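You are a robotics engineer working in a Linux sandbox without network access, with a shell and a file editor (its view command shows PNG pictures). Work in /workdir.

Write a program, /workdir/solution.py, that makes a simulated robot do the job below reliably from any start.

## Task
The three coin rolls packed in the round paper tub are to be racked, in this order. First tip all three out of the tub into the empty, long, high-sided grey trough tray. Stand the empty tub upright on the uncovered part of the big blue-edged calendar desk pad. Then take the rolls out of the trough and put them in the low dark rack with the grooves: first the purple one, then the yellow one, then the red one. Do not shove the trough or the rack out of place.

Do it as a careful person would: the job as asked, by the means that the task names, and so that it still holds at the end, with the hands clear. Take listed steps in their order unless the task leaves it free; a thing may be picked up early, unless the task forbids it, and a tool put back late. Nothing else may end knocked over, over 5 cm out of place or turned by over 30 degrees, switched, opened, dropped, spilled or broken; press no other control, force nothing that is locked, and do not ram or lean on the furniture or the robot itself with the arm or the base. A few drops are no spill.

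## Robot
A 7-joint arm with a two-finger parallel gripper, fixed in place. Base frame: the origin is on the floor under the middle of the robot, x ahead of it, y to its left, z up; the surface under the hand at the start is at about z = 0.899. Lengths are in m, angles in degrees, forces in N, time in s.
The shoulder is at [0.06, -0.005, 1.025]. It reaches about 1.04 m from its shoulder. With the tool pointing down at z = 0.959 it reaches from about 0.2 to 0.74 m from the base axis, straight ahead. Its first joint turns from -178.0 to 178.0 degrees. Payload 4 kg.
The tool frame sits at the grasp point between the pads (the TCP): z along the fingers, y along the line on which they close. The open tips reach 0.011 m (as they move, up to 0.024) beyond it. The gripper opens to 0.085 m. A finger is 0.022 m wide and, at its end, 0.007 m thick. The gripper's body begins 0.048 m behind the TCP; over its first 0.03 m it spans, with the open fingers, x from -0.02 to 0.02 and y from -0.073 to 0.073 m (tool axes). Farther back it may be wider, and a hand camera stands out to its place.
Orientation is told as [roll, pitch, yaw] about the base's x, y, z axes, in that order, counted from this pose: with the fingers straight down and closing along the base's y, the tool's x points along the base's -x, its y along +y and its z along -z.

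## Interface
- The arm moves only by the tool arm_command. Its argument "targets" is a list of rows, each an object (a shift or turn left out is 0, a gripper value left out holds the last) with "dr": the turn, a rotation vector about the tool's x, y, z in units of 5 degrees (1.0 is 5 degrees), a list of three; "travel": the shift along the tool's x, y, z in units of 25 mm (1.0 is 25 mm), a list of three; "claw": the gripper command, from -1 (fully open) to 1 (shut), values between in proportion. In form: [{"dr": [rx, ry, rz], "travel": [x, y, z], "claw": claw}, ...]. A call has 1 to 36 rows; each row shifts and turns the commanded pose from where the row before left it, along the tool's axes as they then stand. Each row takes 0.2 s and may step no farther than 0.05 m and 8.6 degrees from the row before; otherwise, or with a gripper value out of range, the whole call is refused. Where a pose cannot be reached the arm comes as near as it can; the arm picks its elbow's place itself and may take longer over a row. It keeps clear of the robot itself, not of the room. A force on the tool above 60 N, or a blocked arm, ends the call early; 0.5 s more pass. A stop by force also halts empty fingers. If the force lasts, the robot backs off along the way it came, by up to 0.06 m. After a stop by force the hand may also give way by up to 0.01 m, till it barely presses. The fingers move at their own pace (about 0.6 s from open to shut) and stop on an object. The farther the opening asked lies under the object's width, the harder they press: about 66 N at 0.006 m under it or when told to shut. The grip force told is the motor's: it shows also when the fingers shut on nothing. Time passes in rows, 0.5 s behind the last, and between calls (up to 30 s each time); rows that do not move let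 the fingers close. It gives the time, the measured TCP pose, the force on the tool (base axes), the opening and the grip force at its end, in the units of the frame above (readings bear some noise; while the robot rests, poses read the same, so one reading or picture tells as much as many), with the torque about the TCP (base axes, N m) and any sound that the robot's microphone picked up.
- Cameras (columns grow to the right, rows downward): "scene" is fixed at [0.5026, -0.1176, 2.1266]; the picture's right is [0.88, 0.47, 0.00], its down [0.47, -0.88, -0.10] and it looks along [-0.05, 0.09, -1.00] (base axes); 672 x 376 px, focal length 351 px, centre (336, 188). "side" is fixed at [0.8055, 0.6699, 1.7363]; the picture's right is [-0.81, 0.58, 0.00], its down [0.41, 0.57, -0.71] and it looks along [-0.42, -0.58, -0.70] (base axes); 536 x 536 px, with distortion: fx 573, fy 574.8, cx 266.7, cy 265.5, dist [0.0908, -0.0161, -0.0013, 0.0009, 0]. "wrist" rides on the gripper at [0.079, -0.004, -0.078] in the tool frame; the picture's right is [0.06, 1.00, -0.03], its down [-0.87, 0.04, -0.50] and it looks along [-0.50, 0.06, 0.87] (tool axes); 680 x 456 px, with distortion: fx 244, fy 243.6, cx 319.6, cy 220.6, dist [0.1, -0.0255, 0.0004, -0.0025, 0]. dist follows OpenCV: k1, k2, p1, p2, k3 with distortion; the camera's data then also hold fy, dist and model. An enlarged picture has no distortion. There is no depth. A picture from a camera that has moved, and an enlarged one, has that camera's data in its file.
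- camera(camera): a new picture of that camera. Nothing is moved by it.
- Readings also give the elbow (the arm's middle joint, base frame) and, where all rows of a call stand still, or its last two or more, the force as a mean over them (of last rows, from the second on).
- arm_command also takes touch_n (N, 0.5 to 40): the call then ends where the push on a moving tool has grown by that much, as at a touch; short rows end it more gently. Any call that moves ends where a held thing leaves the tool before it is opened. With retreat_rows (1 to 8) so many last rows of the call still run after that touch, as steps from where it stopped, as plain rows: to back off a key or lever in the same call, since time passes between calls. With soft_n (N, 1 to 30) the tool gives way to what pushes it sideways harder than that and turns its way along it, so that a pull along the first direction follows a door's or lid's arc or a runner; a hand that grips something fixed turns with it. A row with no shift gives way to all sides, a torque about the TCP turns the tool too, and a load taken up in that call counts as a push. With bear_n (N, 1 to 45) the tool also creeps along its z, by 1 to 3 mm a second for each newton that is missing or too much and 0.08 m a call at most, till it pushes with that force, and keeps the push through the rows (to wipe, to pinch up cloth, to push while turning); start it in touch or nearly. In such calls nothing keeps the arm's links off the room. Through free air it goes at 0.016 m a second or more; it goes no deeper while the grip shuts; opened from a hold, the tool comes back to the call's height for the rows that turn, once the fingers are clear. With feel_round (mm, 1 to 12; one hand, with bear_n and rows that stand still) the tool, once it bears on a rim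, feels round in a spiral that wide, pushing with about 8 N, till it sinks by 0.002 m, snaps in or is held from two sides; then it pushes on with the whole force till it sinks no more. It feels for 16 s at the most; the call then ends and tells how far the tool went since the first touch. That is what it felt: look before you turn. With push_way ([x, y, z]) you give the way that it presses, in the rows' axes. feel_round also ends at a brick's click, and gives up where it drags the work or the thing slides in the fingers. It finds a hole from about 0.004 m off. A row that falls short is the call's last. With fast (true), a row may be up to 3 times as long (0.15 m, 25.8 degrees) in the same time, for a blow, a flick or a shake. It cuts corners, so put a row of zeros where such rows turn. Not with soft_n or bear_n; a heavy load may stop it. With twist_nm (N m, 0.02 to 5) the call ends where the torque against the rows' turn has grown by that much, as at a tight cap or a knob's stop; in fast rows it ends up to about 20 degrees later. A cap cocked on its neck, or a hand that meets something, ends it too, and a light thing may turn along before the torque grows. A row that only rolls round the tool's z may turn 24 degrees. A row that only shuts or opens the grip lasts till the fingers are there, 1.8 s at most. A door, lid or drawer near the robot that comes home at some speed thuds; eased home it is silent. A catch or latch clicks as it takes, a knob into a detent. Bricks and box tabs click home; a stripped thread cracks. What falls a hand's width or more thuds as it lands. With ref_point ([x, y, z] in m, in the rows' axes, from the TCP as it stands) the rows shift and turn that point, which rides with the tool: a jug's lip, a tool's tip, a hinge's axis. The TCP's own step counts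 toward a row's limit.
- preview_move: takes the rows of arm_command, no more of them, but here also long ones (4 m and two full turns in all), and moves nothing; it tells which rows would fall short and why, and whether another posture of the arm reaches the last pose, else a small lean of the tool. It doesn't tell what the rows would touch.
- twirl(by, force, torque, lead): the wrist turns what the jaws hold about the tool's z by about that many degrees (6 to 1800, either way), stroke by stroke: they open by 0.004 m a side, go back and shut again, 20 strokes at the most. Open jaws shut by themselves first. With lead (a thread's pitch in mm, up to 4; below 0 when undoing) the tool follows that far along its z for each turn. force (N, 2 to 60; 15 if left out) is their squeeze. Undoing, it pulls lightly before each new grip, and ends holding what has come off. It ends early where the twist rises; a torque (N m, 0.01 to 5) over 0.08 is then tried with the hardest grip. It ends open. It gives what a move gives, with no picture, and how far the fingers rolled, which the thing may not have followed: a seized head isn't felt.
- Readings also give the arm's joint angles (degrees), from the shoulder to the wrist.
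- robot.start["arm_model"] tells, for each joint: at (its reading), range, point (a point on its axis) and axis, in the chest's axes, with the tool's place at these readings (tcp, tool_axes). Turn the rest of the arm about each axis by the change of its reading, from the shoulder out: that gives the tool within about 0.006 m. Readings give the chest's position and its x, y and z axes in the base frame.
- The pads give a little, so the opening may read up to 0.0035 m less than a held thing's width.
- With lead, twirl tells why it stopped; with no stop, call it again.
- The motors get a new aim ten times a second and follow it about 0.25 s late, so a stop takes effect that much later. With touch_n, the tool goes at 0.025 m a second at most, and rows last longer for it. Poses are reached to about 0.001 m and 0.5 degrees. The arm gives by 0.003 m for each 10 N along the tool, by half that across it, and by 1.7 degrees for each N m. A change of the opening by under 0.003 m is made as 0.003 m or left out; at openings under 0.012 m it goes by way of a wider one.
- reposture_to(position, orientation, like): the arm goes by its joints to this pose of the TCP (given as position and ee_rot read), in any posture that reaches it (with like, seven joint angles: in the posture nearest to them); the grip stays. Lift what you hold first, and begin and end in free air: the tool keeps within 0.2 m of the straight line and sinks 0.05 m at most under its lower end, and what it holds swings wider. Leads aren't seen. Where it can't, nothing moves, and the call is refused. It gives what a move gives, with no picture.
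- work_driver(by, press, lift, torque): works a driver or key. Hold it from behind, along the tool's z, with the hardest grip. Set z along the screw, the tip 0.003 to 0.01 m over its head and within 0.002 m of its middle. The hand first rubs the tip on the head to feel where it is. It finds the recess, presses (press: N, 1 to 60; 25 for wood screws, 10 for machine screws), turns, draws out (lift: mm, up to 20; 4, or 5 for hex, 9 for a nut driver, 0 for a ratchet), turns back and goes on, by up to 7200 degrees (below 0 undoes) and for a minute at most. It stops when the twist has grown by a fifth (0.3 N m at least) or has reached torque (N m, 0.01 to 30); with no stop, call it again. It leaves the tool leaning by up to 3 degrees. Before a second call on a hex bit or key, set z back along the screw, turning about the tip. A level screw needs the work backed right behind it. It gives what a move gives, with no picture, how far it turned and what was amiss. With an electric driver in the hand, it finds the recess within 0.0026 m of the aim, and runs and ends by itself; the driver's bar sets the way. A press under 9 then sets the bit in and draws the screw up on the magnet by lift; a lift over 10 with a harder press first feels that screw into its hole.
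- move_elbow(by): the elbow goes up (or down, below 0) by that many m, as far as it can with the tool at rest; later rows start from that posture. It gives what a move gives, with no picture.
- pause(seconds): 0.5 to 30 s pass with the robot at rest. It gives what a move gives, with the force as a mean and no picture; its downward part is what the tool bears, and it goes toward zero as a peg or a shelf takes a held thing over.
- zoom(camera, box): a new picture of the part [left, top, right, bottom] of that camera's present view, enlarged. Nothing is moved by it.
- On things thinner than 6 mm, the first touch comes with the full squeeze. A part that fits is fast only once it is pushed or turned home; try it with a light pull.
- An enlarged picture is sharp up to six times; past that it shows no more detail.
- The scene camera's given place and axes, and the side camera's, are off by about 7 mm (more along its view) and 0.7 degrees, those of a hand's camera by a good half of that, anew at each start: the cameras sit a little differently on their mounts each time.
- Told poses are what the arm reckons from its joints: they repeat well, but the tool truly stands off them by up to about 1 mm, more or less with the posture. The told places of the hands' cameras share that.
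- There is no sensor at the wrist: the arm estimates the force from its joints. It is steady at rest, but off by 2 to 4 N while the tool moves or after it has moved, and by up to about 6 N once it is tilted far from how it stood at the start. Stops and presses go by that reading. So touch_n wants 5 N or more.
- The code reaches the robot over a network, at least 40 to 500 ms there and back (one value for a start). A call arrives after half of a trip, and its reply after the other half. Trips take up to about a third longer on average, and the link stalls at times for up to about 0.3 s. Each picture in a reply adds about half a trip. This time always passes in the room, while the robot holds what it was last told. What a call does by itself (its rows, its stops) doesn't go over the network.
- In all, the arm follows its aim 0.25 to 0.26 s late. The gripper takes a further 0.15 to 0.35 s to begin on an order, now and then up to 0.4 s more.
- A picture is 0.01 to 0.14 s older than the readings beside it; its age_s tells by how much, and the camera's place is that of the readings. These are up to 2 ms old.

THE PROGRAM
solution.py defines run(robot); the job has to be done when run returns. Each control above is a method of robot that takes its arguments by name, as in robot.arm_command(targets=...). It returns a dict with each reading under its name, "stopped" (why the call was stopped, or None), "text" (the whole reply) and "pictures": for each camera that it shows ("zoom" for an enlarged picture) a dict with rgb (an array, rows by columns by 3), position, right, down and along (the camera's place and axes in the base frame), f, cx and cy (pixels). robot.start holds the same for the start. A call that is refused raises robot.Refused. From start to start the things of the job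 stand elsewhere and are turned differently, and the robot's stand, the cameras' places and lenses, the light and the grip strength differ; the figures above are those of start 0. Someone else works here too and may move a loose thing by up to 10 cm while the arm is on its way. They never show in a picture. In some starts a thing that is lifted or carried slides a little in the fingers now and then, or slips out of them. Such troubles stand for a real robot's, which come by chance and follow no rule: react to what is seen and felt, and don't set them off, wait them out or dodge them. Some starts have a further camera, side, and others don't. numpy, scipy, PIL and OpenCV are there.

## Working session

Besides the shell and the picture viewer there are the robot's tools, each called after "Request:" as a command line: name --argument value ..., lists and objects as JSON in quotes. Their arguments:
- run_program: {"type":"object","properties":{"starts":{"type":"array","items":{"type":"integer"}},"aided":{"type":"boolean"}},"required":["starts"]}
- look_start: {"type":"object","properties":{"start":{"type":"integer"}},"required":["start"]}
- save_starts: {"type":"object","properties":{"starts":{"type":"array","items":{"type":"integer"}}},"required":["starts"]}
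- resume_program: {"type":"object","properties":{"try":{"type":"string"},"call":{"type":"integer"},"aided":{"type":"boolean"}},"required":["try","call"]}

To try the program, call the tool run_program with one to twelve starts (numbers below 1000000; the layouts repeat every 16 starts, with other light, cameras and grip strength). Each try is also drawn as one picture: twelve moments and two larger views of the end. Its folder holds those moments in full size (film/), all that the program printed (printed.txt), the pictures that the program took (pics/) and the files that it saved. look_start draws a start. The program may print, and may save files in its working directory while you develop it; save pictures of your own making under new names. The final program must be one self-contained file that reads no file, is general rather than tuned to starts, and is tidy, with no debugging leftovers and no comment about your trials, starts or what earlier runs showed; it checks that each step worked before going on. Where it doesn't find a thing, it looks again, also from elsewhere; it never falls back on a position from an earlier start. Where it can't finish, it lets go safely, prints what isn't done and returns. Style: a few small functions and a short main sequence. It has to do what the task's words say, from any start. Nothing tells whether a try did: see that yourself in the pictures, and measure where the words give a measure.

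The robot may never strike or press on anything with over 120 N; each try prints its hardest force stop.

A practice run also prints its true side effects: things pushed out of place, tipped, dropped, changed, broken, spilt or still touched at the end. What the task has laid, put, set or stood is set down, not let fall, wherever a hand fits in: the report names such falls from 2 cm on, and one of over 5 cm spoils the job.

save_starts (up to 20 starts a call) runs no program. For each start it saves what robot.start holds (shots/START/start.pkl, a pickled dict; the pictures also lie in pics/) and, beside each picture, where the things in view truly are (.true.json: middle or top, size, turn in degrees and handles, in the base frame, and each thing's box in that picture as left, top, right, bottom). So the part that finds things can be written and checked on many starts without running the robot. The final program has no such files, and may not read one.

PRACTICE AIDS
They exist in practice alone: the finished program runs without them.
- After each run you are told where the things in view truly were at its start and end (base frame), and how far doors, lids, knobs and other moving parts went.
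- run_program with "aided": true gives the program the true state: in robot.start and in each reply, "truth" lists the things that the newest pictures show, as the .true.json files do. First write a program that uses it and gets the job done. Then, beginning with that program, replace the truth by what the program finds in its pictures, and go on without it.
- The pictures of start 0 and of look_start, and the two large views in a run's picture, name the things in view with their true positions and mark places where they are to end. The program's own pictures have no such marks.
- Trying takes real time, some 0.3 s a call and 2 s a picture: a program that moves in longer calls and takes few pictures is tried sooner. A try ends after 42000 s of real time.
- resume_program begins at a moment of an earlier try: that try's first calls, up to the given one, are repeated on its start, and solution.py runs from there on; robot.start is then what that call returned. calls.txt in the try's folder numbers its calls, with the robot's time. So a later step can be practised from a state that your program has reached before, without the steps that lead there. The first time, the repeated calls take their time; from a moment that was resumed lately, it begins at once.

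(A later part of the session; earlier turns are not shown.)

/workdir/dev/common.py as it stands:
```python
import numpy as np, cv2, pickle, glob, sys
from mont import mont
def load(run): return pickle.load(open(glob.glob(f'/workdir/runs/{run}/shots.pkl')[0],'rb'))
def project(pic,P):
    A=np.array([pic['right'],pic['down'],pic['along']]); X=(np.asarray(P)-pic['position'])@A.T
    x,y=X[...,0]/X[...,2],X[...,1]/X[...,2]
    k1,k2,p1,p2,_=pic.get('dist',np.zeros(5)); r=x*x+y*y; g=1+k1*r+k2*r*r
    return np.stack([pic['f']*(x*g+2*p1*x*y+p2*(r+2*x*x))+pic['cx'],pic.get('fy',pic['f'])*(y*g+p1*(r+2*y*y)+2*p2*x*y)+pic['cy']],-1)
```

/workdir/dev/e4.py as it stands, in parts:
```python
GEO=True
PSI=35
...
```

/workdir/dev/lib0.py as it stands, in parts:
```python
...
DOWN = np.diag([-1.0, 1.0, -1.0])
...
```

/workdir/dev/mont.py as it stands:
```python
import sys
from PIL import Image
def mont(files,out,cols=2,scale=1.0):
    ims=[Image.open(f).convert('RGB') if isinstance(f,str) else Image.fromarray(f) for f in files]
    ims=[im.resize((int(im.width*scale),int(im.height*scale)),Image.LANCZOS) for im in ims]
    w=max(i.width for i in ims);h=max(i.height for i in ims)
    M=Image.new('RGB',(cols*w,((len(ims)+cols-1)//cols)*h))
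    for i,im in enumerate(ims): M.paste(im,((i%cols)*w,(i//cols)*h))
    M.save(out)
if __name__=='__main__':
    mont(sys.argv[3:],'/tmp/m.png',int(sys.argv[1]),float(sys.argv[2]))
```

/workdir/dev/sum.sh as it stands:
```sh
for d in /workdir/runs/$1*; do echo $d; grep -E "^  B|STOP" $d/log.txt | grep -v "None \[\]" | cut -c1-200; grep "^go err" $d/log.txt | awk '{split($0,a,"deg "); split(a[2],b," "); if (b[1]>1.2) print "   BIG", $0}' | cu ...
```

```bash
cd /workdir/dev
sed -i 's/^GEO=True/GEO=False/' e4.py; cat lib0.py e4.py > ../solution.py
```

```text
(no output)
```

Request:
run_program --starts '[18,26,30,27,22]' --aided true

```text
start 18: the program ran to its end; ended at 10 s after 11 calls; force stops 0; side effects: none; picture: runs/013_start18/film.png
truly, at the start (base frame, m): paper tub middle [0.537, 0.134, 0.925], turned -85.0 degrees; narrow tray middle [0.483, -0.114, 0.914], turned 5.0 degrees; desk pad top [0.545, 0.324, 0.893], turned -89.0 degrees; two euro coin roll middle [0.551, 0.135, 0.907], turned 95.0 degrees; coin roll tray middle [0.496, -0.624, 0.899], turned 108.0 degrees; one euro coin roll middle [0.524, 0.132, 0.906], turned 95.0 degrees; five cent coin roll middle [0.535, 0.133, 0.925], turned -85.0 degrees; player card middle [0.63, -0.094, 0.938], turned -79.0 degrees; player card middle [0.666, -0.087, 0.938], turned -79.0 degrees; ok key middle [0.68, 0.039, 0.923], slid to -0.0 (shut 0.0, open 0.002); pay out key middle [0.679, 0.091, 0.923], slid to -0.0 (shut 0.0, open 0.002); player card middle [0.701, -0.08, 0.938], turned -79.0 degrees; plus ten key middle [0.718, 0.039, 0.923], slid to -0.0 (shut 0.0, open 0.002); plus five key middle [0.717, 0.091, 0.923], slid to -0.0 (shut 0.0, open 0.002); card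 rack middle [0.699, -0.081, 0.903], turned -79.0 degrees; zero key middle [0.653, -0.183, 0.909], slid to -0.0 (shut 0.0, open 0.002)
truly, at the end (base frame, m): paper tub middle [0.537, 0.134, 0.925], turned -85.0 degrees; narrow tray middle [0.483, -0.114, 0.914], turned 5.0 degrees; desk pad top [0.545, 0.324, 0.893], turned -89.0 degrees; two euro coin roll middle [0.551, 0.135, 0.907], turned 95.0 degrees; coin roll tray middle [0.496, -0.624, 0.899], turned 108.0 degrees; one euro coin roll middle [0.524, 0.132, 0.906], turned 95.0 degrees; five cent coin roll middle [0.535, 0.133, 0.925], turned -85.0 degrees; player card middle [0.63, -0.094, 0.938], turned -79.0 degrees; player card middle [0.666, -0.087, 0.938], turned -79.0 degrees; player card middle [0.701, -0.08, 0.938], turned -79.0 degrees; ok key middle [0.68, 0.039, 0.923], slid to -0.0 (shut 0.0, open 0.002); zero key middle [0.653, -0.183, 0.909], slid to -0.0 (shut 0.0, open 0.002); pay out key middle [0.679, 0.091, 0.923], slid to -0.0 (shut 0.0, open 0.002); comma key middle [0.653, -0.211, 0.909], slid to -0.0 (shut 0.0, open 0.002); card rack middle [0.699, -0.081, 0.903], turned -79.0 degrees; one key middle [0.679, -0.183, 0.909], slid to -0.0 (shut 0.0, open 0.002)
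truly, parts that move: ok key slides from 0 (shut) to 2 (open) mm: -0 at the start, -0 to -0 on the way, -0 at the end; pay out key slides from 0 (shut) to 2 (open) mm: -0 at the start, -0 to -0 on the way, -0 at the end; plus ten key slides from 0 (shut) to 2 (open) mm: -0 at the start, -0 to -0 on the way, -0 at the end; plus five key slides from 0 (shut) to 2 (open) mm: -0 at the start, -0 to -0 on the way, -0 at the end; zero key slides from 0 (shut) to 2 (open) mm: -0 at the start, -0 to -0 on the way, -0 at the end; plus key slides from 0 (shut) to 2 (open) mm: -0 at the start, -0 to -0 on the way, -0 at the end; equals key slides from 0 (shut) to 2 (open) mm: -0 at the start, -0 to -0 on the way, -0 at the end; comma key slides from 0 (shut) to 2 (open) mm: -0 at the start, -0 to -0 on the way, -0 at the end

start 26: the program ran to its end; ended at 13 s after 11 calls; force stops 0; side effects: none; picture: runs/013_start26/film.png
truly, at the start (base frame, m): paper tub middle [0.452, 0.166, 0.943], turned -73.0 degrees; narrow tray middle [0.393, -0.018, 0.933], turned 100.0 degrees; desk pad top [0.446, 0.344, 0.912], turned -85.0 degrees; two euro coin roll middle [0.465, 0.17, 0.925], turned 107.0 degrees; coin roll tray middle [0.486, -0.384, 0.918], turned -81.0 degrees; one euro coin roll middle [0.438, 0.161, 0.924], turned 107.0 degrees; five cent coin roll middle [0.449, 0.165, 0.943], turned -73.0 degrees; player card middle [0.598, -0.045, 0.956], turned -85.0 degrees; ok key middle [0.604, 0.072, 0.942], slid to -0.0 (shut 0.0, open 0.002); player card middle [0.634, -0.042, 0.956], turned -85.0 degrees; pay out key middle [0.599, 0.123, 0.942], slid to -0.0 (shut 0.0, open 0.002); plus ten key middle [0.642, 0.075, 0.942], slid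 to -0.0 (shut 0.0, open 0.002); zero key middle [0.605, -0.149, 0.928], slid to -0.0 (shut 0.0, open 0.002); player card middle [0.67, -0.039, 0.956], turned -85.0 degrees; plus five key middle [0.637, 0.127, 0.942], slid to -0.0 (shut 0.0, open 0.002); comma key middle [0.609, -0.177, 0.928], slid to -0.0 (shut 0.0, open 0.002)
truly, at the end (base frame, m): paper tub middle [0.452, 0.166, 0.943], turned -73.0 degrees; narrow tray middle [0.393, -0.018, 0.933], turned 100.0 degrees; desk pad top [0.446, 0.344, 0.912], turned -85.0 degrees; two euro coin roll middle [0.465, 0.17, 0.925], turned 107.0 degrees; coin roll tray middle [0.486, -0.384, 0.918], turned -81.0 degrees; one euro coin roll middle [0.438, 0.161, 0.924], turned 107.0 degrees; five cent coin roll middle [0.449, 0.165, 0.943], turned -73.0 degrees; player card middle [0.598, -0.045, 0.956], turned -85.0 degrees; player card middle [0.634, -0.042, 0.956], turned -85.0 degrees; ok key middle [0.604, 0.072, 0.942], slid to -0.0 (shut 0.0, open 0.002); zero key middle [0.605, -0.149, 0.928], slid to -0.0 (shut 0.0, open 0.002); player card middle [0.67, -0.039, 0.956], turned -85.0 degrees; comma key middle [0.609, -0.177, 0.928], slid to -0.0 (shut 0.0, open 0.002); one key middle [0.631, -0.146, 0.928], slid to -0.0 (shut 0.0, open 0.002); pay out key middle [0.599, 0.123, 0.942], slid to -0.0 (shut 0.0, open 0.002); plus ten key middle [0.642, 0.075, 0.942], slid to -0.0 (shut 0.0, open 0.002)
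truly, parts that move: ok key slides from 0 (shut) to 2 (open) mm: -0 at the start, -0 to -0 on the way, -0 at the end; pay out key slides from 0 (shut) to 2 (open) mm: -0 at the start, -0 to -0 on the way, -0 at the end; plus ten key slides from 0 (shut) to 2 (open) mm: -0 at the start, -0 to -0 on the way, -0 at the end; zero key slides from 0 (shut) to 2 (open) mm: -0 at the start, -0 to -0 on the way, -0 at the end; plus five key slides from 0 (shut) to 2 (open) mm: -0 at the start, -0 to -0 on the way, -0 at the end; comma key slides from 0 (shut) to 2 (open) mm: -0 at the start, -0 to -0 on the way, -0 at the end; plus key slides from 0 (shut) to 2 (open) mm: -0 at the start, -0 to -0 on the way, -0 at the end; equals key slides from 0 (shut) to 2 (open) mm: -0 at the start, -0 to -0 on the way, -0 at the end

start 30: the program ran to its end; ended at 11 s after 11 calls; force stops 0; side effects: none; picture: runs/013_start30/film.png
truly, at the start (base frame, m): paper tub middle [0.499, 0.083, 0.934], turned -85.0 degrees; narrow tray middle [0.394, -0.066, 0.924], turned 65.0 degrees; desk pad top [0.506, 0.265, 0.902], turned -96.0 degrees; two euro coin roll middle [0.513, 0.084, 0.916], turned 95.0 degrees; coin roll tray middle [0.321, -0.401, 0.908], turned 91.0 degrees; one euro coin roll middle [0.486, 0.082, 0.915], turned 95.0 degrees; five cent coin roll middle [0.497, 0.082, 0.934], turned -85.0 degrees; ok key middle [0.609, -0.033, 0.933], slid to -0.0 (shut 0.0, open 0.002); player card middle [0.588, -0.158, 0.947], turned -93.0 degrees; pay out key middle [0.614, 0.018, 0.933], slid to -0.0 (shut 0.0, open 0.002); plus ten key middle [0.646, -0.037, 0.933], slid to -0.0 (shut 0.0, open 0.002); player card middle [0.624, -0.16,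 0.947], turned -93.0 degrees; plus five key middle [0.652, 0.015, 0.933], slid to -0.0 (shut 0.0, open 0.002); player card middle [0.66, -0.162, 0.947], turned -93.0 degrees; zero key middle [0.557, -0.251, 0.919], slid to -0.0 (shut 0.0, open 0.002); card terminal middle [0.679, -0.014, 0.927], turned -96.0 degrees
truly, at the end (base frame, m): paper tub middle [0.499, 0.083, 0.934], turned -85.0 degrees; narrow tray middle [0.394, -0.066, 0.924], turned 65.0 degrees; desk pad top [0.506, 0.265, 0.902], turned -96.0 degrees; two euro coin roll middle [0.513, 0.084, 0.916], turned 95.0 degrees; coin roll tray middle [0.321, -0.401, 0.908], turned 91.0 degrees; one euro coin roll middle [0.486, 0.082, 0.915], turned 95.0 degrees; five cent coin roll middle [0.497, 0.082, 0.934], turned -85.0 degrees; player card middle [0.588, -0.158, 0.947], turned -93.0 degrees; ok key middle [0.609, -0.033, 0.933], slid to -0.0 (shut 0.0, open 0.002); pay out key middle [0.614, 0.018, 0.933], slid to -0.0 (shut 0.0, open 0.002); player card middle [0.624, -0.16, 0.947], turned -93.0 degrees; plus ten key middle [0.646, -0.037, 0.933], slid to -0.0 (shut 0.0, open 0.002); plus five key middle [0.652, 0.015, 0.933], slid to -0.0 (shut 0.0, open 0.002); player card middle [0.66, -0.162, 0.947], turned -93.0 degrees; zero key middle [0.557, -0.251, 0.919], slid to -0.0 (shut 0.0, open 0.002); one key middle [0.583, -0.254, 0.919], slid to -0.0 (shut 0.0, open 0.002)
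truly, parts that move: ok key slides from 0 (shut) to 2 (open) mm: -0 at the start, -0 to -0 on the way, -0 at the end; pay out key slides from 0 (shut) to 2 (open) mm: -0 at the start, -0 to -0 on the way, -0 at the end; plus ten key slides from 0 (shut) to 2 (open) mm: -0 at the start, -0 to -0 on the way, -0 at the end; plus five key slides from 0 (shut) to 2 (open) mm: -0 at the start, -0 to -0 on the way, -0 at the end; zero key slides from 0 (shut) to 2 (open) mm: -0 at the start, -0 to -0 on the way, -0 at the end; plus key slides from 0 (shut) to 2 (open) mm: -0 at the start, -0 to -0 on the way, -0 at the end; equals key slides from 0 (shut) to 2 (open) mm: -0 at the start, -0 to -0 on the way, -0 at the end; comma key slides from 0 (shut) to 2 (open) mm: -0 at the start, -0 to -0 on the way, -0 at the end

start 27: the program ran to its end; ended at 10 s after 11 calls; force stops 0; side effects: none; picture: runs/013_start27/film.png
truly, at the start (base frame, m): paper tub middle [0.509, 0.095, 0.942], turned -101.0 degrees; narrow tray middle [0.469, -0.127, 0.932], turned -10.0 degrees; desk pad top [0.526, 0.286, 0.911], turned -95.0 degrees; two euro coin roll middle [0.523, 0.093, 0.925], turned 79.0 degrees; coin roll tray middle [0.368, -0.459, 0.917], turned -51.0 degrees; one euro coin roll middle [0.496, 0.098, 0.923], turned 79.0 degrees; five cent coin roll middle [0.507, 0.096, 0.943], turned -101.0 degrees; player card middle [0.608, -0.124, 0.956], turned -95.0 degrees; ok key middle [0.634, -0.01, 0.941], slid to -0.0 (shut 0.0, open 0.002); pay out key middle [0.639, 0.042, 0.941], slid to -0.0 (shut 0.0, open 0.002); player card middle [0.644, -0.127, 0.956], turned -95.0 degrees; plus ten key middle [0.672, -0.013, 0.941], slid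 to -0.0 (shut 0.0, open 0.002); plus five key middle [0.677, 0.039, 0.941], slid to -0.0 (shut 0.0, open 0.002); player card middle [0.68, -0.13, 0.956], turned -95.0 degrees; zero key middle [0.589, -0.22, 0.927], slid to -0.0 (shut 0.0, open 0.002); one key middle [0.615, -0.222, 0.927], slid to -0.0 (shut 0.0, open 0.002)
truly, at the end (base frame, m): paper tub middle [0.509, 0.095, 0.942], turned -101.0 degrees; narrow tray middle [0.469, -0.127, 0.932], turned -10.0 degrees; desk pad top [0.526, 0.286, 0.911], turned -95.0 degrees; two euro coin roll middle [0.523, 0.093, 0.925], turned 79.0 degrees; coin roll tray middle [0.368, -0.459, 0.917], turned -51.0 degrees; one euro coin roll middle [0.496, 0.098, 0.923], turned 79.0 degrees; five cent coin roll middle [0.507, 0.096, 0.943], turned -101.0 degrees; player card middle [0.608, -0.124, 0.956], turned -95.0 degrees; ok key middle [0.634, -0.01, 0.941], slid to -0.0 (shut 0.0, open 0.002); player card middle [0.644, -0.127, 0.956], turned -95.0 degrees; pay out key middle [0.639, 0.042, 0.941], slid to -0.0 (shut 0.0, open 0.002); zero key middle [0.589, -0.22, 0.927], slid to -0.0 (shut 0.0, open 0.002); plus ten key middle [0.672, -0.013, 0.941], slid to -0.0 (shut 0.0, open 0.002); player card middle [0.68, -0.13, 0.956], turned -95.0 degrees; plus five key middle [0.677, 0.039, 0.941], slid to -0.0 (shut 0.0, open 0.002); comma key middle [0.588, -0.248, 0.927], slid to -0.0 (shut 0.0, open 0.002)
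truly, parts that move: ok key slides from 0 (shut) to 2 (open) mm: -0 at the start, -0 to -0 on the way, -0 at the end; pay out key slides from 0 (shut) to 2 (open) mm: -0 at the start, -0 to -0 on the way, -0 at the end; plus ten key slides from 0 (shut) to 2 (open) mm: -0 at the start, -0 to -0 on the way, -0 at the end; plus five key slides from 0 (shut) to 2 (open) mm: -0 at the start, -0 to -0 on the way, -0 at the end; zero key slides from 0 (shut) to 2 (open) mm: -0 at the start, -0 to -0 on the way, -0 at the end; one key slides from 0 (shut) to 2 (open) mm: -0 at the start, -0 to -0 on the way, -0 at the end; plus key slides from 0 (shut) to 2 (open) mm: -0 at the start, -0 to -0 on the way, -0 at the end; equals key slides from 0 (shut) to 2 (open) mm: -0 at the start, -0 to -0 on the way, -0 at the end

start 22: the program ran to its end; ended at 12 s after 11 calls; force stops 0; side effects: none; picture: runs/013_start22/film.png
truly, at the start (base frame, m): paper tub middle [0.524, 0.119, 0.935], turned -86.0 degrees; narrow tray middle [0.345, -0.193, 0.925], turned -16.0 degrees; desk pad top [0.54, 0.303, 0.903], turned -97.0 degrees; two euro coin roll middle [0.538, 0.12, 0.917], turned 94.0 degrees; coin roll tray middle [0.382, -0.561, 0.909], turned 98.0 degrees; one euro coin roll middle [0.511, 0.118, 0.916], turned 94.0 degrees; five cent coin roll middle [0.522, 0.119, 0.935], turned -86.0 degrees; ok key middle [0.636, 0.003, 0.934], slid to -0.0 (shut 0.0, open 0.002); pay out key middle [0.643, 0.055, 0.934], slid to -0.0 (shut 0.0, open 0.002); player card middle [0.605, -0.11, 0.948], turned -97.0 degrees; player card middle [0.641, -0.115, 0.948], turned -97.0 degrees; plus ten key middle [0.674, -0.002, 0.934], slid to -0.0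 (shut 0.0, open 0.002); plus five key middle [0.68, 0.05, 0.934], slid to -0.0 (shut 0.0, open 0.002); zero key middle [0.561, -0.21, 0.92], slid to -0.0 (shut 0.0, open 0.002); player card middle [0.677, -0.119, 0.948], turned -97.0 degrees; one key middle [0.587, -0.213, 0.92], slid to -0.0 (shut 0.0, open 0.002)
truly, at the end (base frame, m): paper tub middle [0.524, 0.119, 0.935], turned -86.0 degrees; narrow tray middle [0.345, -0.193, 0.925], turned -16.0 degrees; desk pad top [0.54, 0.303, 0.903], turned -97.0 degrees; two euro coin roll middle [0.538, 0.12, 0.917], turned 94.0 degrees; coin roll tray middle [0.382, -0.561, 0.909], turned 98.0 degrees; one euro coin roll middle [0.511, 0.118, 0.916], turned 94.0 degrees; five cent coin roll middle [0.522, 0.119, 0.935], turned -86.0 degrees; player card middle [0.605, -0.11, 0.948], turned -97.0 degrees; player card middle [0.641, -0.115, 0.948], turned -97.0 degrees; ok key middle [0.636, 0.003, 0.934], slid to -0.0 (shut 0.0, open 0.002); zero key middle [0.561, -0.21, 0.92], slid to -0.0 (shut 0.0, open 0.002); pay out key middle [0.643, 0.055, 0.934], slid to -0.0 (shut 0.0, open 0.002); comma key middle [0.558, -0.238, 0.92], slid to -0.0 (shut 0.0, open 0.002); one key middle [0.587, -0.213, 0.92], slid to -0.0 (shut 0.0, open 0.002); player card middle [0.677, -0.119, 0.948], turned -97.0 degrees; plus ten key middle [0.674, -0.002, 0.934], slid to -0.0 (shut 0.0, open 0.002)
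truly, parts that move: ok key slides from 0 (shut) to 2 (open) mm: -0 at the start, -0 to -0 on the way, -0 at the end; pay out key slides from 0 (shut) to 2 (open) mm: -0 at the start, -0 to -0 on the way, -0 at the end; plus ten key slides from 0 (shut) to 2 (open) mm: -0 at the start, -0 to -0 on the way, -0 at the end; plus five key slides from 0 (shut) to 2 (open) mm: -0 at the start, -0 to -0 on the way, -0 at the end; zero key slides from 0 (shut) to 2 (open) mm: -0 at the start, -0 to -0 on the way, -0 at the end; one key slides from 0 (shut) to 2 (open) mm: -0 at the start, -0 to -0 on the way, -0 at the end; plus key slides from 0 (shut) to 2 (open) mm: -0 at the start, -0 to -0 on the way, -0 at the end; equals key slides from 0 (shut) to 2 (open) mm: -0 at the start, -0 to -0 on the way, -0 at the end
```

```bash
for d in /workdir/runs/013*; do echo $d; grep -E "pour dir|STOP|PREV|SHORT" $d/log.txt | cut -c1-250;  grep "^  B pap" $d/log.txt | tail -1; done
```

```text
/workdir/runs/013_start18
  B PREVIEW would fall short: row 11, 12 (row 11: joint 1 at its end (1 is at the shoulder); short by 0.031 m and 2.0 degrees; another posture of the arm reaches the last pose) [0.467 0.341 1.062]
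/workdir/runs/013_start22
  B PREVIEW would fall short: row 11, 12 (row 11: joint 1 at its end (1 is at the shoulder); short by 0.034 m and 3.0 degrees; another posture of the arm reaches the last pose) [0.467 0.341 1.072]
/workdir/runs/013_start26
  B PREVIEW would fall short: row 11, 12 (row 11: joint 1 at its end (1 is at the shoulder); short by 0.034 m and 3.0 degrees; another posture of the arm reaches the last pose) [0.467 0.341 1.08 ]
/workdir/runs/013_start27
  B PREVIEW would fall short: row 11, 12 (row 11: joint 1 at its end (1 is at the shoulder); short by 0.034 m and 3.0 degrees; another posture of the arm reaches the last pose) [0.467 0.341 1.08 ]
/workdir/runs/013_start30
  B PREVIEW would fall short: row 11, 12 (row 11: joint 1 at its end (1 is at the shoulder); short by 0.034 m and 3.0 degrees; another posture of the arm reaches the last pose) [0.467 0.341 1.071]
```

```bash
cd /workdir; ls; ls dev runs; cat dev/lib0.py
```

```text
dev
pics
runs
shots
solution.py
start0
dev:
common.py
e1.py
e2.py
e3.py
e4.py
e5.py
e6.py
geo.py
lib0.py
mont.py
sum.sh
t1.py

runs:
002_start0
003_start3
004_start2
005_start3
006_start12
006_start2
007_start16
007_start21
007_start26
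007_start30
008_start16
009_start16
010_start8
011_start8
012_start13
013_start18
013_start22
013_start26
013_start27
013_start30
import numpy as np, cv2, pickle
from scipy.spatial.transform import Rotation as Rot
DOWN = np.diag([-1.0, 1.0, -1.0])
def rot(axis, deg):
    a=np.array(axis,float); return Rot.from_rotvec(np.radians(deg)*a/np.linalg.norm(a)).as_matrix()
def pose_of(r):
    return np.array(r['position'],float), Rot.from_euler('xyz', r['ee_rot'], degrees=True).as_matrix() @ DOWN
class Arm:
    def __init__(s, robot):
        s.r=robot; s.last=robot.start; s.p,s.R=pose_of(s.last); s.n=0
    def rows(s, way, step=0.04, turn=7.0):
        p,R=s.p,s.R; rows=[]
        for q,Q in way:
            q=np.array(q,float)
            rv=Rot.from_matrix(R.T@Q).as_rotvec()
            n=max(1,int(np.ceil(max(np.linalg.norm(q-p)/step,np.degrees(np.linalg.norm(rv))/turn))))
            d=(q-p)/n; dR=Rot.from_rotvec(rv/n).as_matrix()
            for i in range(n):
                rows.append(dict(dr=(np.degrees(rv/n)/5).tolist(),travel=(R.T@d/0.025).tolist()))
                R=R@dR
            p,R=q,Q
        return rows,p,R
    def go(s, way, step=0.04, turn=7.0, claw=None, **kw):
        rows,p,R=s.rows(way,step,turn)
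        if claw is not None: rows[0]['claw']=claw
        pv=s.r.preview_move(targets=rows[:36])
        if 'would fall short' in pv['text']: print('  B PREVIEW',pv['text'],np.round(p,3)); raise SystemExit
        for i in range(0,len(rows),36):
            s.last=s.r.arm_command(targets=rows[i:i+36],**kw)
            if s.last['stopped']: print('STOPPED',s.last['stopped']); break
        mp,mR=pose_of(s.last)
        s.p,s.R=(mp,mR) if s.last['stopped'] else (p,R)
        if np.linalg.norm(mp-p)>0.006 and not s.last['stopped']: print('  B SHORT',s.last['text'][:600]); raise SystemExit
        print('go err mm',np.round((mp-p)*1000,1),'deg',round(np.degrees(Rot.from_matrix(R.T@mR).magnitude()),2),'t',s.last['clock'],'F',s.last['wrist_force'],'M',s.last['moment'],'w',s.last['grip_width'],s.last['grasp_force'],'q',s.last['joint angles'],list(s.last.get('pictures',{})))
        return s.last
    def grip(s, claw, n=1):
        s.last=s.r.arm_command(targets=[dict(claw=claw)]*n)
        print('grip',claw,s.last['grip_width'],s.last['grasp_force'],s.last['wrist_force'],s.last['stopped'],s.last['clock'])
    def save(s,name,r):
        pickle.dump(dict(r),open(name+'.pkl','wb'))
def truth(r):
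    return {t['name']:t for t in r['truth']}
UP=np.array([0,0,1.0])
class Kin:
    def __init__(s,start):
        m=start['arm_model']; s.q0=np.radians(m['at']); s.lim=np.radians(m['range'])
        C=np.array(start['chest axes']).T; c=np.array(start['chest position'])
        s.pt=np.array(m['point'])@C.T+c; s.ax=np.array(m['axis'])@C.T
        s.ax/=np.linalg.norm(s.ax,axis=1)[:,None]
        s.p0=C@np.array(m['tcp'])+c; s.R0=C@np.array(m['tool_axes']).T
    def fk(s,q):
        R=np.eye(3); t=np.zeros(3); pts=[];axs=[]
        Rs=Rot.from_rotvec(s.ax*(q-s.q0)[:,None]).as_matrix()
        for i in range(7):
            pts.append(R@s.pt[i]+t); axs.append(R@s.ax[i])
            t=t+R@(s.pt[i]-Rs[i]@s.pt[i]); R=R@Rs[i]
        return R@s.p0+t,R@s.R0,np.array(pts),np.array(axs)
    def ik(s,p,R,q=None,iters=80):
        az=np.arctan2(p[1],p[0]-0.06)
        if q is None:
            yaw=np.arctan2(R[1,0],R[0,0])
            q=np.array([az,0.4,0,1.4,0,1.3,(yaw-az+np.pi)%(2*np.pi)-np.pi])
        q=q.copy()
        for k in range(iters):
            pp,RR,pts,axs=s.fk(q)
            e=np.r_[p-pp,0.3*Rot.from_matrix(R@RR.T).as_rotvec()]
            J=np.vstack([np.cross(axs,pp-pts).T,0.3*axs.T])
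            Ji=J.T@np.linalg.inv(J@J.T+1e-4*np.eye(6))
            g=np.zeros(7); g[2]=-0.3*q[2]
            g+=np.clip(s.lim[:,0]+0.25-q,0,None)-np.clip(q-s.lim[:,1]+0.25,0,None)
            dq=Ji@e+(np.eye(7)-Ji@J)@g*(k<iters-10)
            q=np.clip(q+dq/max(1,np.abs(dq).max()/0.3),s.lim[:,0],s.lim[:,1])
        return q,np.linalg.norm(e)
def eul(R): return Rot.from_matrix(R@DOWN.T).as_euler('xyz',degrees=True).tolist()
def hd(deg): return np.array([np.cos(np.radians(deg)),np.sin(np.radians(deg)),0])
def show(r,names=('paper tub','narrow tray','two euro coin roll','one euro coin roll','five cent coin roll')):
    T=truth(r)
    for n in names:
        if n in T: t=T[n]; print('    ',n,t.get('centre'),t.get('yaw'),t.get('tilt'),t.get('foot_top_z'))
_log=open('log.txt','w')
def print(*a):
    _log.write(' '.join(str(x) for x in a)+'\n'); _log.flush()
def repost(a,K,p,R):
    q,e=K.ik(np.array(p),R)
    r=a.r.reposture_to(position=list(map(float,p)),orientation=eul(R),like=np.degrees(q).tolist()); a.last=r; a.p,a.R=pose_of(r)
    print('repost',np.round(np.degrees(q)),e,r['joint angles'],r['stopped'],r['clock'])
def pinch(rim,uy,al,be,D,rad=0.049,side=-90):
    u=hd(uy); n=hd(uy+side); al=np.radians(al); be=np.radians(be)
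    w=UP*np.cos(be)+n*np.sin(be)
    z=u*np.sin(al)-w*np.cos(al); x=-u*np.cos(al)-w*np.sin(al); R=np.c_[x,np.cross(z,x),z]
    lo=-D*np.tan(al); hi=min(0.022*np.cos(al),D/max(np.tan(al),1e-6)) if D<0.022*np.sin(al) else 0.022*np.cos(al)
    K=rim+rad*n-D*w-0.5*(lo+hi)*u
    return K-0.011*x-0.024*z,R,w
SHOTS=[]
def snap(a,label,cam='wrist',box=None):
    r=a.r.camera(camera=cam) if box is None else a.r.zoom(camera=cam,box=box)
    SHOTS.append(dict(label=label,pic=list(r['pictures'].values())[0],truth=r.get('truth'),pose=pose_of(a.last),w=a.last['grip_width']))
    pickle.dump(SHOTS,open('shots.pkl','wb')); a.tr=r
    return r
def brief(r,tr,py,z0):
    T=truth(r); up=hd(py); sd=hd(py+90); out=[]
    for n in ('paper tub','two euro coin roll','one euro coin roll','five cent coin roll','narrow tray'):
        if n in T:
            t=T[n]; c=np.array(t['centre'])-tr
            out.append('%s(%d,%d,z%d y%d h%d)'%(n[:3],1000*c@up,1000*c@sd,1000*(t['centre'][2]-z0),(t['yaw']-py+90)%180-90,t['tilt'] if n[0]=='p' else 1000*(t['foot_top_z'][1]-t['foot_top_z'][0])))
    print('  B',' '.join(out))
def yawR(y): return rot(UP,y)@DOWN
def campose(c,yaw,tilt=0):
    R=yawR(yaw)@rot([0,1,0],tilt)
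    return np.array(c)-R@np.array([0.079,-0.004,-0.078]),R
def flat(v,z): return np.array([v[0],v[1],z])
def split(R):
    z=R[:,2]; ax=np.cross(-UP,z); s=np.linalg.norm(ax)
    rv=ax/s*np.arctan2(s,-z[2]) if s>1e-9 else np.zeros(3)
    Y=Rot.from_rotvec(-rv).as_matrix()@R@DOWN.T
    return rv,np.degrees(np.arctan2(Y[1,0],Y[0,0]))
def azim(p): return np.degrees(np.arctan2(p[1],p[0]-0.06))
def fly(a,p,R,**kw):
    r0,y0=split(a.R); r1,y1=split(R); p=np.array(p,float)
    now=azim(a.p)+a.last['joint angles'][6]-180
    y0=now+(y0-now+180)%360-180
    y1=azim(p)+(y1-azim(p))%360-360
    n=int(abs(y1-y0)/20)+1
    way=[(a.p+(p-a.p)*t,Rot.from_rotvec(r0+(r1-r0)*t).as_matrix()@yawR(y0+(y1-y0)*t)) for t in np.arange(1,n+1)/n]
    return a.go(way,**kw)
```

```bash
cd /workdir; cat dev/e4.py; cat dev/common.py dev/mont.py dev/sum.sh; cat runs/013_start18/log.txt
```

```text
GEO=False
PSI=35
def run(robot):
    a=Arm(robot); T=truth(robot.start); K=Kin(robot.start)
    z0=T['paper tub']['foot_top_z'][0]
    SHOTS.append(dict(label='start',start=dict(robot.start)))
    rk=np.array(T['coin roll tray']['centre']); ky=T['coin roll tray']['yaw']
    # rack + survey
    fly(a,*campose([0.33,-0.3,1.23],-85)); snap(a,'survey0'); snap(a,'scene0','scene')
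    y=azim(rk)-25; d=np.linalg.norm(rk[:2]-[0.06,0])
    fly(a,*campose(flat([0.06,0],z0+0.22)+hd(azim(rk))*min(d-0.07,0.5),y)); snap(a,'rack')
    fly(a,*campose([0.35,0.0,1.25],-40)); snap(a,'survey1')
    pad=np.array([0.45,0.34,0])
    for i,(y,h) in enumerate([(-10,0.25),(-70,0.2),(-140,0.25),(-190,0.2),(-100,0.28)]):
        fly(a,*campose(flat(pad,z0+h)-0.25*h*hd(y),y,[0,10,0,-15,0][i])); snap(a,'cal%d'%i)
    if 'side' in robot.start['pictures'] and GEO:
        c=robot.start['pictures']['side']; P=np.array([0.45,0.34,z0+0.1]); v=P-c['position']; yy=np.degrees(np.arctan2(v[1],v[0]))
        for y in (yy,yy+90):
            fly(a,P,yawR(y))
            px=c['f']*(v@c['right'])/(v@c['along'])+c['cx']; py=c['f']*(v@c['down'])/(v@c['along'])+c['cy']
            for g in (0.3,-0.65):
                a.grip(g); snap(a,'geo','side',[int(px-85),int(py-130),int(px+85),int(py+40)])
        a.grip(-1)
    T=truth(robot.start); tub=np.array(T['paper tub']['centre'])
    fly(a,*campose(flat(tub,z0+0.26)-0.03*hd(-30),-30)); snap(a,'tub')
    a.grip(0.5)
    for att in range(3):
        T=truth(a.last); tub=np.array(T['paper tub']['centre'])
        uy=(T['two euro coin roll']['yaw'])%180-90
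        rim=flat(tub,z0+0.069); tcp,R,w=pinch(rim,uy-PSI,40,7,0.022)
        fly(a,tcp+0.06*w,R); snap(a,'pregrasp')
        T=truth(a.last); tub=np.array(T['paper tub']['centre']); rim=flat(tub,z0+0.069)
        tcp,R,w=pinch(rim,uy-PSI,40,7,0.022)
        a.go([(tcp+0.04*w,R)])
        a.go([(tcp,R)],step=0.01,touch_n=8)
        a.grip(1)
        loc=lambda c,Q:(c+Q@(tcp-rim),Q@R)
        r=a.go([loc(rim+0.065*UP,np.eye(3))],step=0.015)
        if not r['stopped']: break
        a.grip(0.5); a.go([(tcp+0.1*UP,R)]); snap(a,'slipped')
    snap(a,'held'); snap(a,'heldscene','scene')
    T=truth(a.last); tr=np.array(T['narrow tray']['centre']); u=hd(uy)
    ty=T['narrow tray']['yaw']
    cands=[((ty+90*k+90+180)%360-180,k) for k in range(4)]
    py,k=min(cands,key=lambda c:abs(c[0]+110))
    print('  B pour dir',py,'along' if k%2==0 else 'across')
    Y=rot(UP,py-uy); up=hd(py); ax=np.cross(UP,up)
    def at(t,h,s):
        Q=rot(ax,t)@Y
        return loc(flat(tr,z0+h)+s*up-Q@(0.052*u),Q)
    if k%2==0: path=[(0,0.134,0.03),(30,0.10,0.03),(60,0.06,0.03),(78,0.03,0.03),(85,0.025,0.025),(90,0.025,0.015),(95,0.025,0.0),(100,0.025,-0.015),(105,0.028,-0.03),(112,0.032,-0.045),(120,0.036,-0.06)]
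    else: path=[(0,0.134,0.015),(30,0.115,0.015),(60,0.082,0.015),(78,0.04,0.025),(85,0.03,0.02),(90,0.03,0.017),(95,0.03,0.013),(100,0.03,0.008),(105,0.032,0.003),(112,0.035,-0.003),(120,0.04,-0.01)]
    a.go([at(*path[0])],step=0.025); snap(a,'over'); snap(a,'overscene','scene')
    r=a.go([at(*p) for p in path[1:4]],turn=5); brief(r,tr,py,z0)
    for p in path[4:]:
        r=a.go([at(*p)],turn=2); print('  B tilt',p[0],r['grip_width'],r['stopped'],[l for l in r['text'].split('\n') if 'sound' in l]); brief(r,tr,py,z0)
    a.go([at(120,0.075,path[-1][2])],step=0.01); snap(a,'poured')
    r=a.go([at(60,0.10,0),at(0,0.134,0)]); brief(r,tr,py,z0)
    pd=truth(robot.start)['desk pad']; goal=np.array(pd['top']) if 'top' in pd else np.array(pd['centre'])+[-0.02,-0.18,0]
    Q=rot(UP,-30-uy)
    a.go([loc(flat(goal,z0+0.134),Q)]); a.go([loc(flat(goal,z0+0.073),Q)],step=0.01,touch_n=8)
    a.grip(0.5); a.go([loc(flat(goal,z0+0.15),Q)]); a.grip(-1)
    fly(a,*campose(flat(goal,z0+0.26)-0.03*hd(-30),-30)); snap(a,'tubset')
    y=(ty+30)%180-210
    for i,s in enumerate([-0.06,0.06]):
        fly(a,*campose(flat(tr,z0+0.25)+s*hd(y+90)-0.01*hd(y),y,10)); r=snap(a,'trough%d'%i)
    brief(r,tr,py,z0); snap(a,'sceneend','scene')
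import numpy as np, cv2, pickle, glob, sys
from mont import mont
def load(run): return pickle.load(open(glob.glob(f'/workdir/runs/{run}/shots.pkl')[0],'rb'))
def project(pic,P):
    A=np.array([pic['right'],pic['down'],pic['along']]); X=(np.asarray(P)-pic['position'])@A.T
    x,y=X[...,0]/X[...,2],X[...,1]/X[...,2]
    k1,k2,p1,p2,_=pic.get('dist',np.zeros(5)); r=x*x+y*y; g=1+k1*r+k2*r*r
    return np.stack([pic['f']*(x*g+2*p1*x*y+p2*(r+2*x*x))+pic['cx'],pic.get('fy',pic['f'])*(y*g+p1*(r+2*y*y)+2*p2*x*y)+pic['cy']],-1)
import sys
from PIL import Image
def mont(files,out,cols=2,scale=1.0):
    ims=[Image.open(f).convert('RGB') if isinstance(f,str) else Image.fromarray(f) for f in files]
    ims=[im.resize((int(im.width*scale),int(im.height*scale)),Image.LANCZOS) for im in ims]
    w=max(i.width for i in ims);h=max(i.height for i in ims)
    M=Image.new('RGB',(cols*w,((len(ims)+cols-1)//cols)*h))
    for i,im in enumerate(ims): M.paste(im,((i%cols)*w,(i//cols)*h))
    M.save(out)
if __name__=='__main__':
    mont(sys.argv[3:],'/tmp/m.png',int(sys.argv[1]),float(sys.argv[2]))
for d in /workdir/runs/$1*; do echo $d; grep -E "^  B|STOP" $d/log.txt | grep -v "None \[\]" | cut -c1-200; grep "^go err" $d/log.txt | awk '{split($0,a,"deg "); split(a[2],b," "); if (b[1]>1.2) print "   BIG", $0}' | cut -c1-220; done
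go err mm [ 0.1  0.2 -1.1] deg 0.1 t 3.8 F [0.2, -0.5, -0.4] M [0.14, 0.13, 0.21] w 0.0851 0.1 q [90.2, -35.4, 104.9, 60.5, 35.5, 105.9, 123.8] []
go err mm [-0.1  0.2 -1.2] deg 0.2 t 6.1 F [1.0, -0.3, 0.3] M [0.2, 0.09, -0.05] w 0.0851 0.1 q [95.2, -50.4, 111.5, 56.0, 46.3, 97.2, 133.6] []
go err mm [-0.2  0.6  0.5] deg 0.22 t 9.6 F [-0.1, -0.3, -0.8] M [0.22, -0.17, 0.09] w 0.0851 0.0 q [108.2, -21.2, 88.5, 78.7, 21.6, 100.8, 124.6] []
  B PREVIEW would fall short: row 11, 12 (row 11: joint 1 at its end (1 is at the shoulder); short by 0.031 m and 2.0 degrees; another posture of the arm reaches the last pose) [0.467 0.341 1.062]
```

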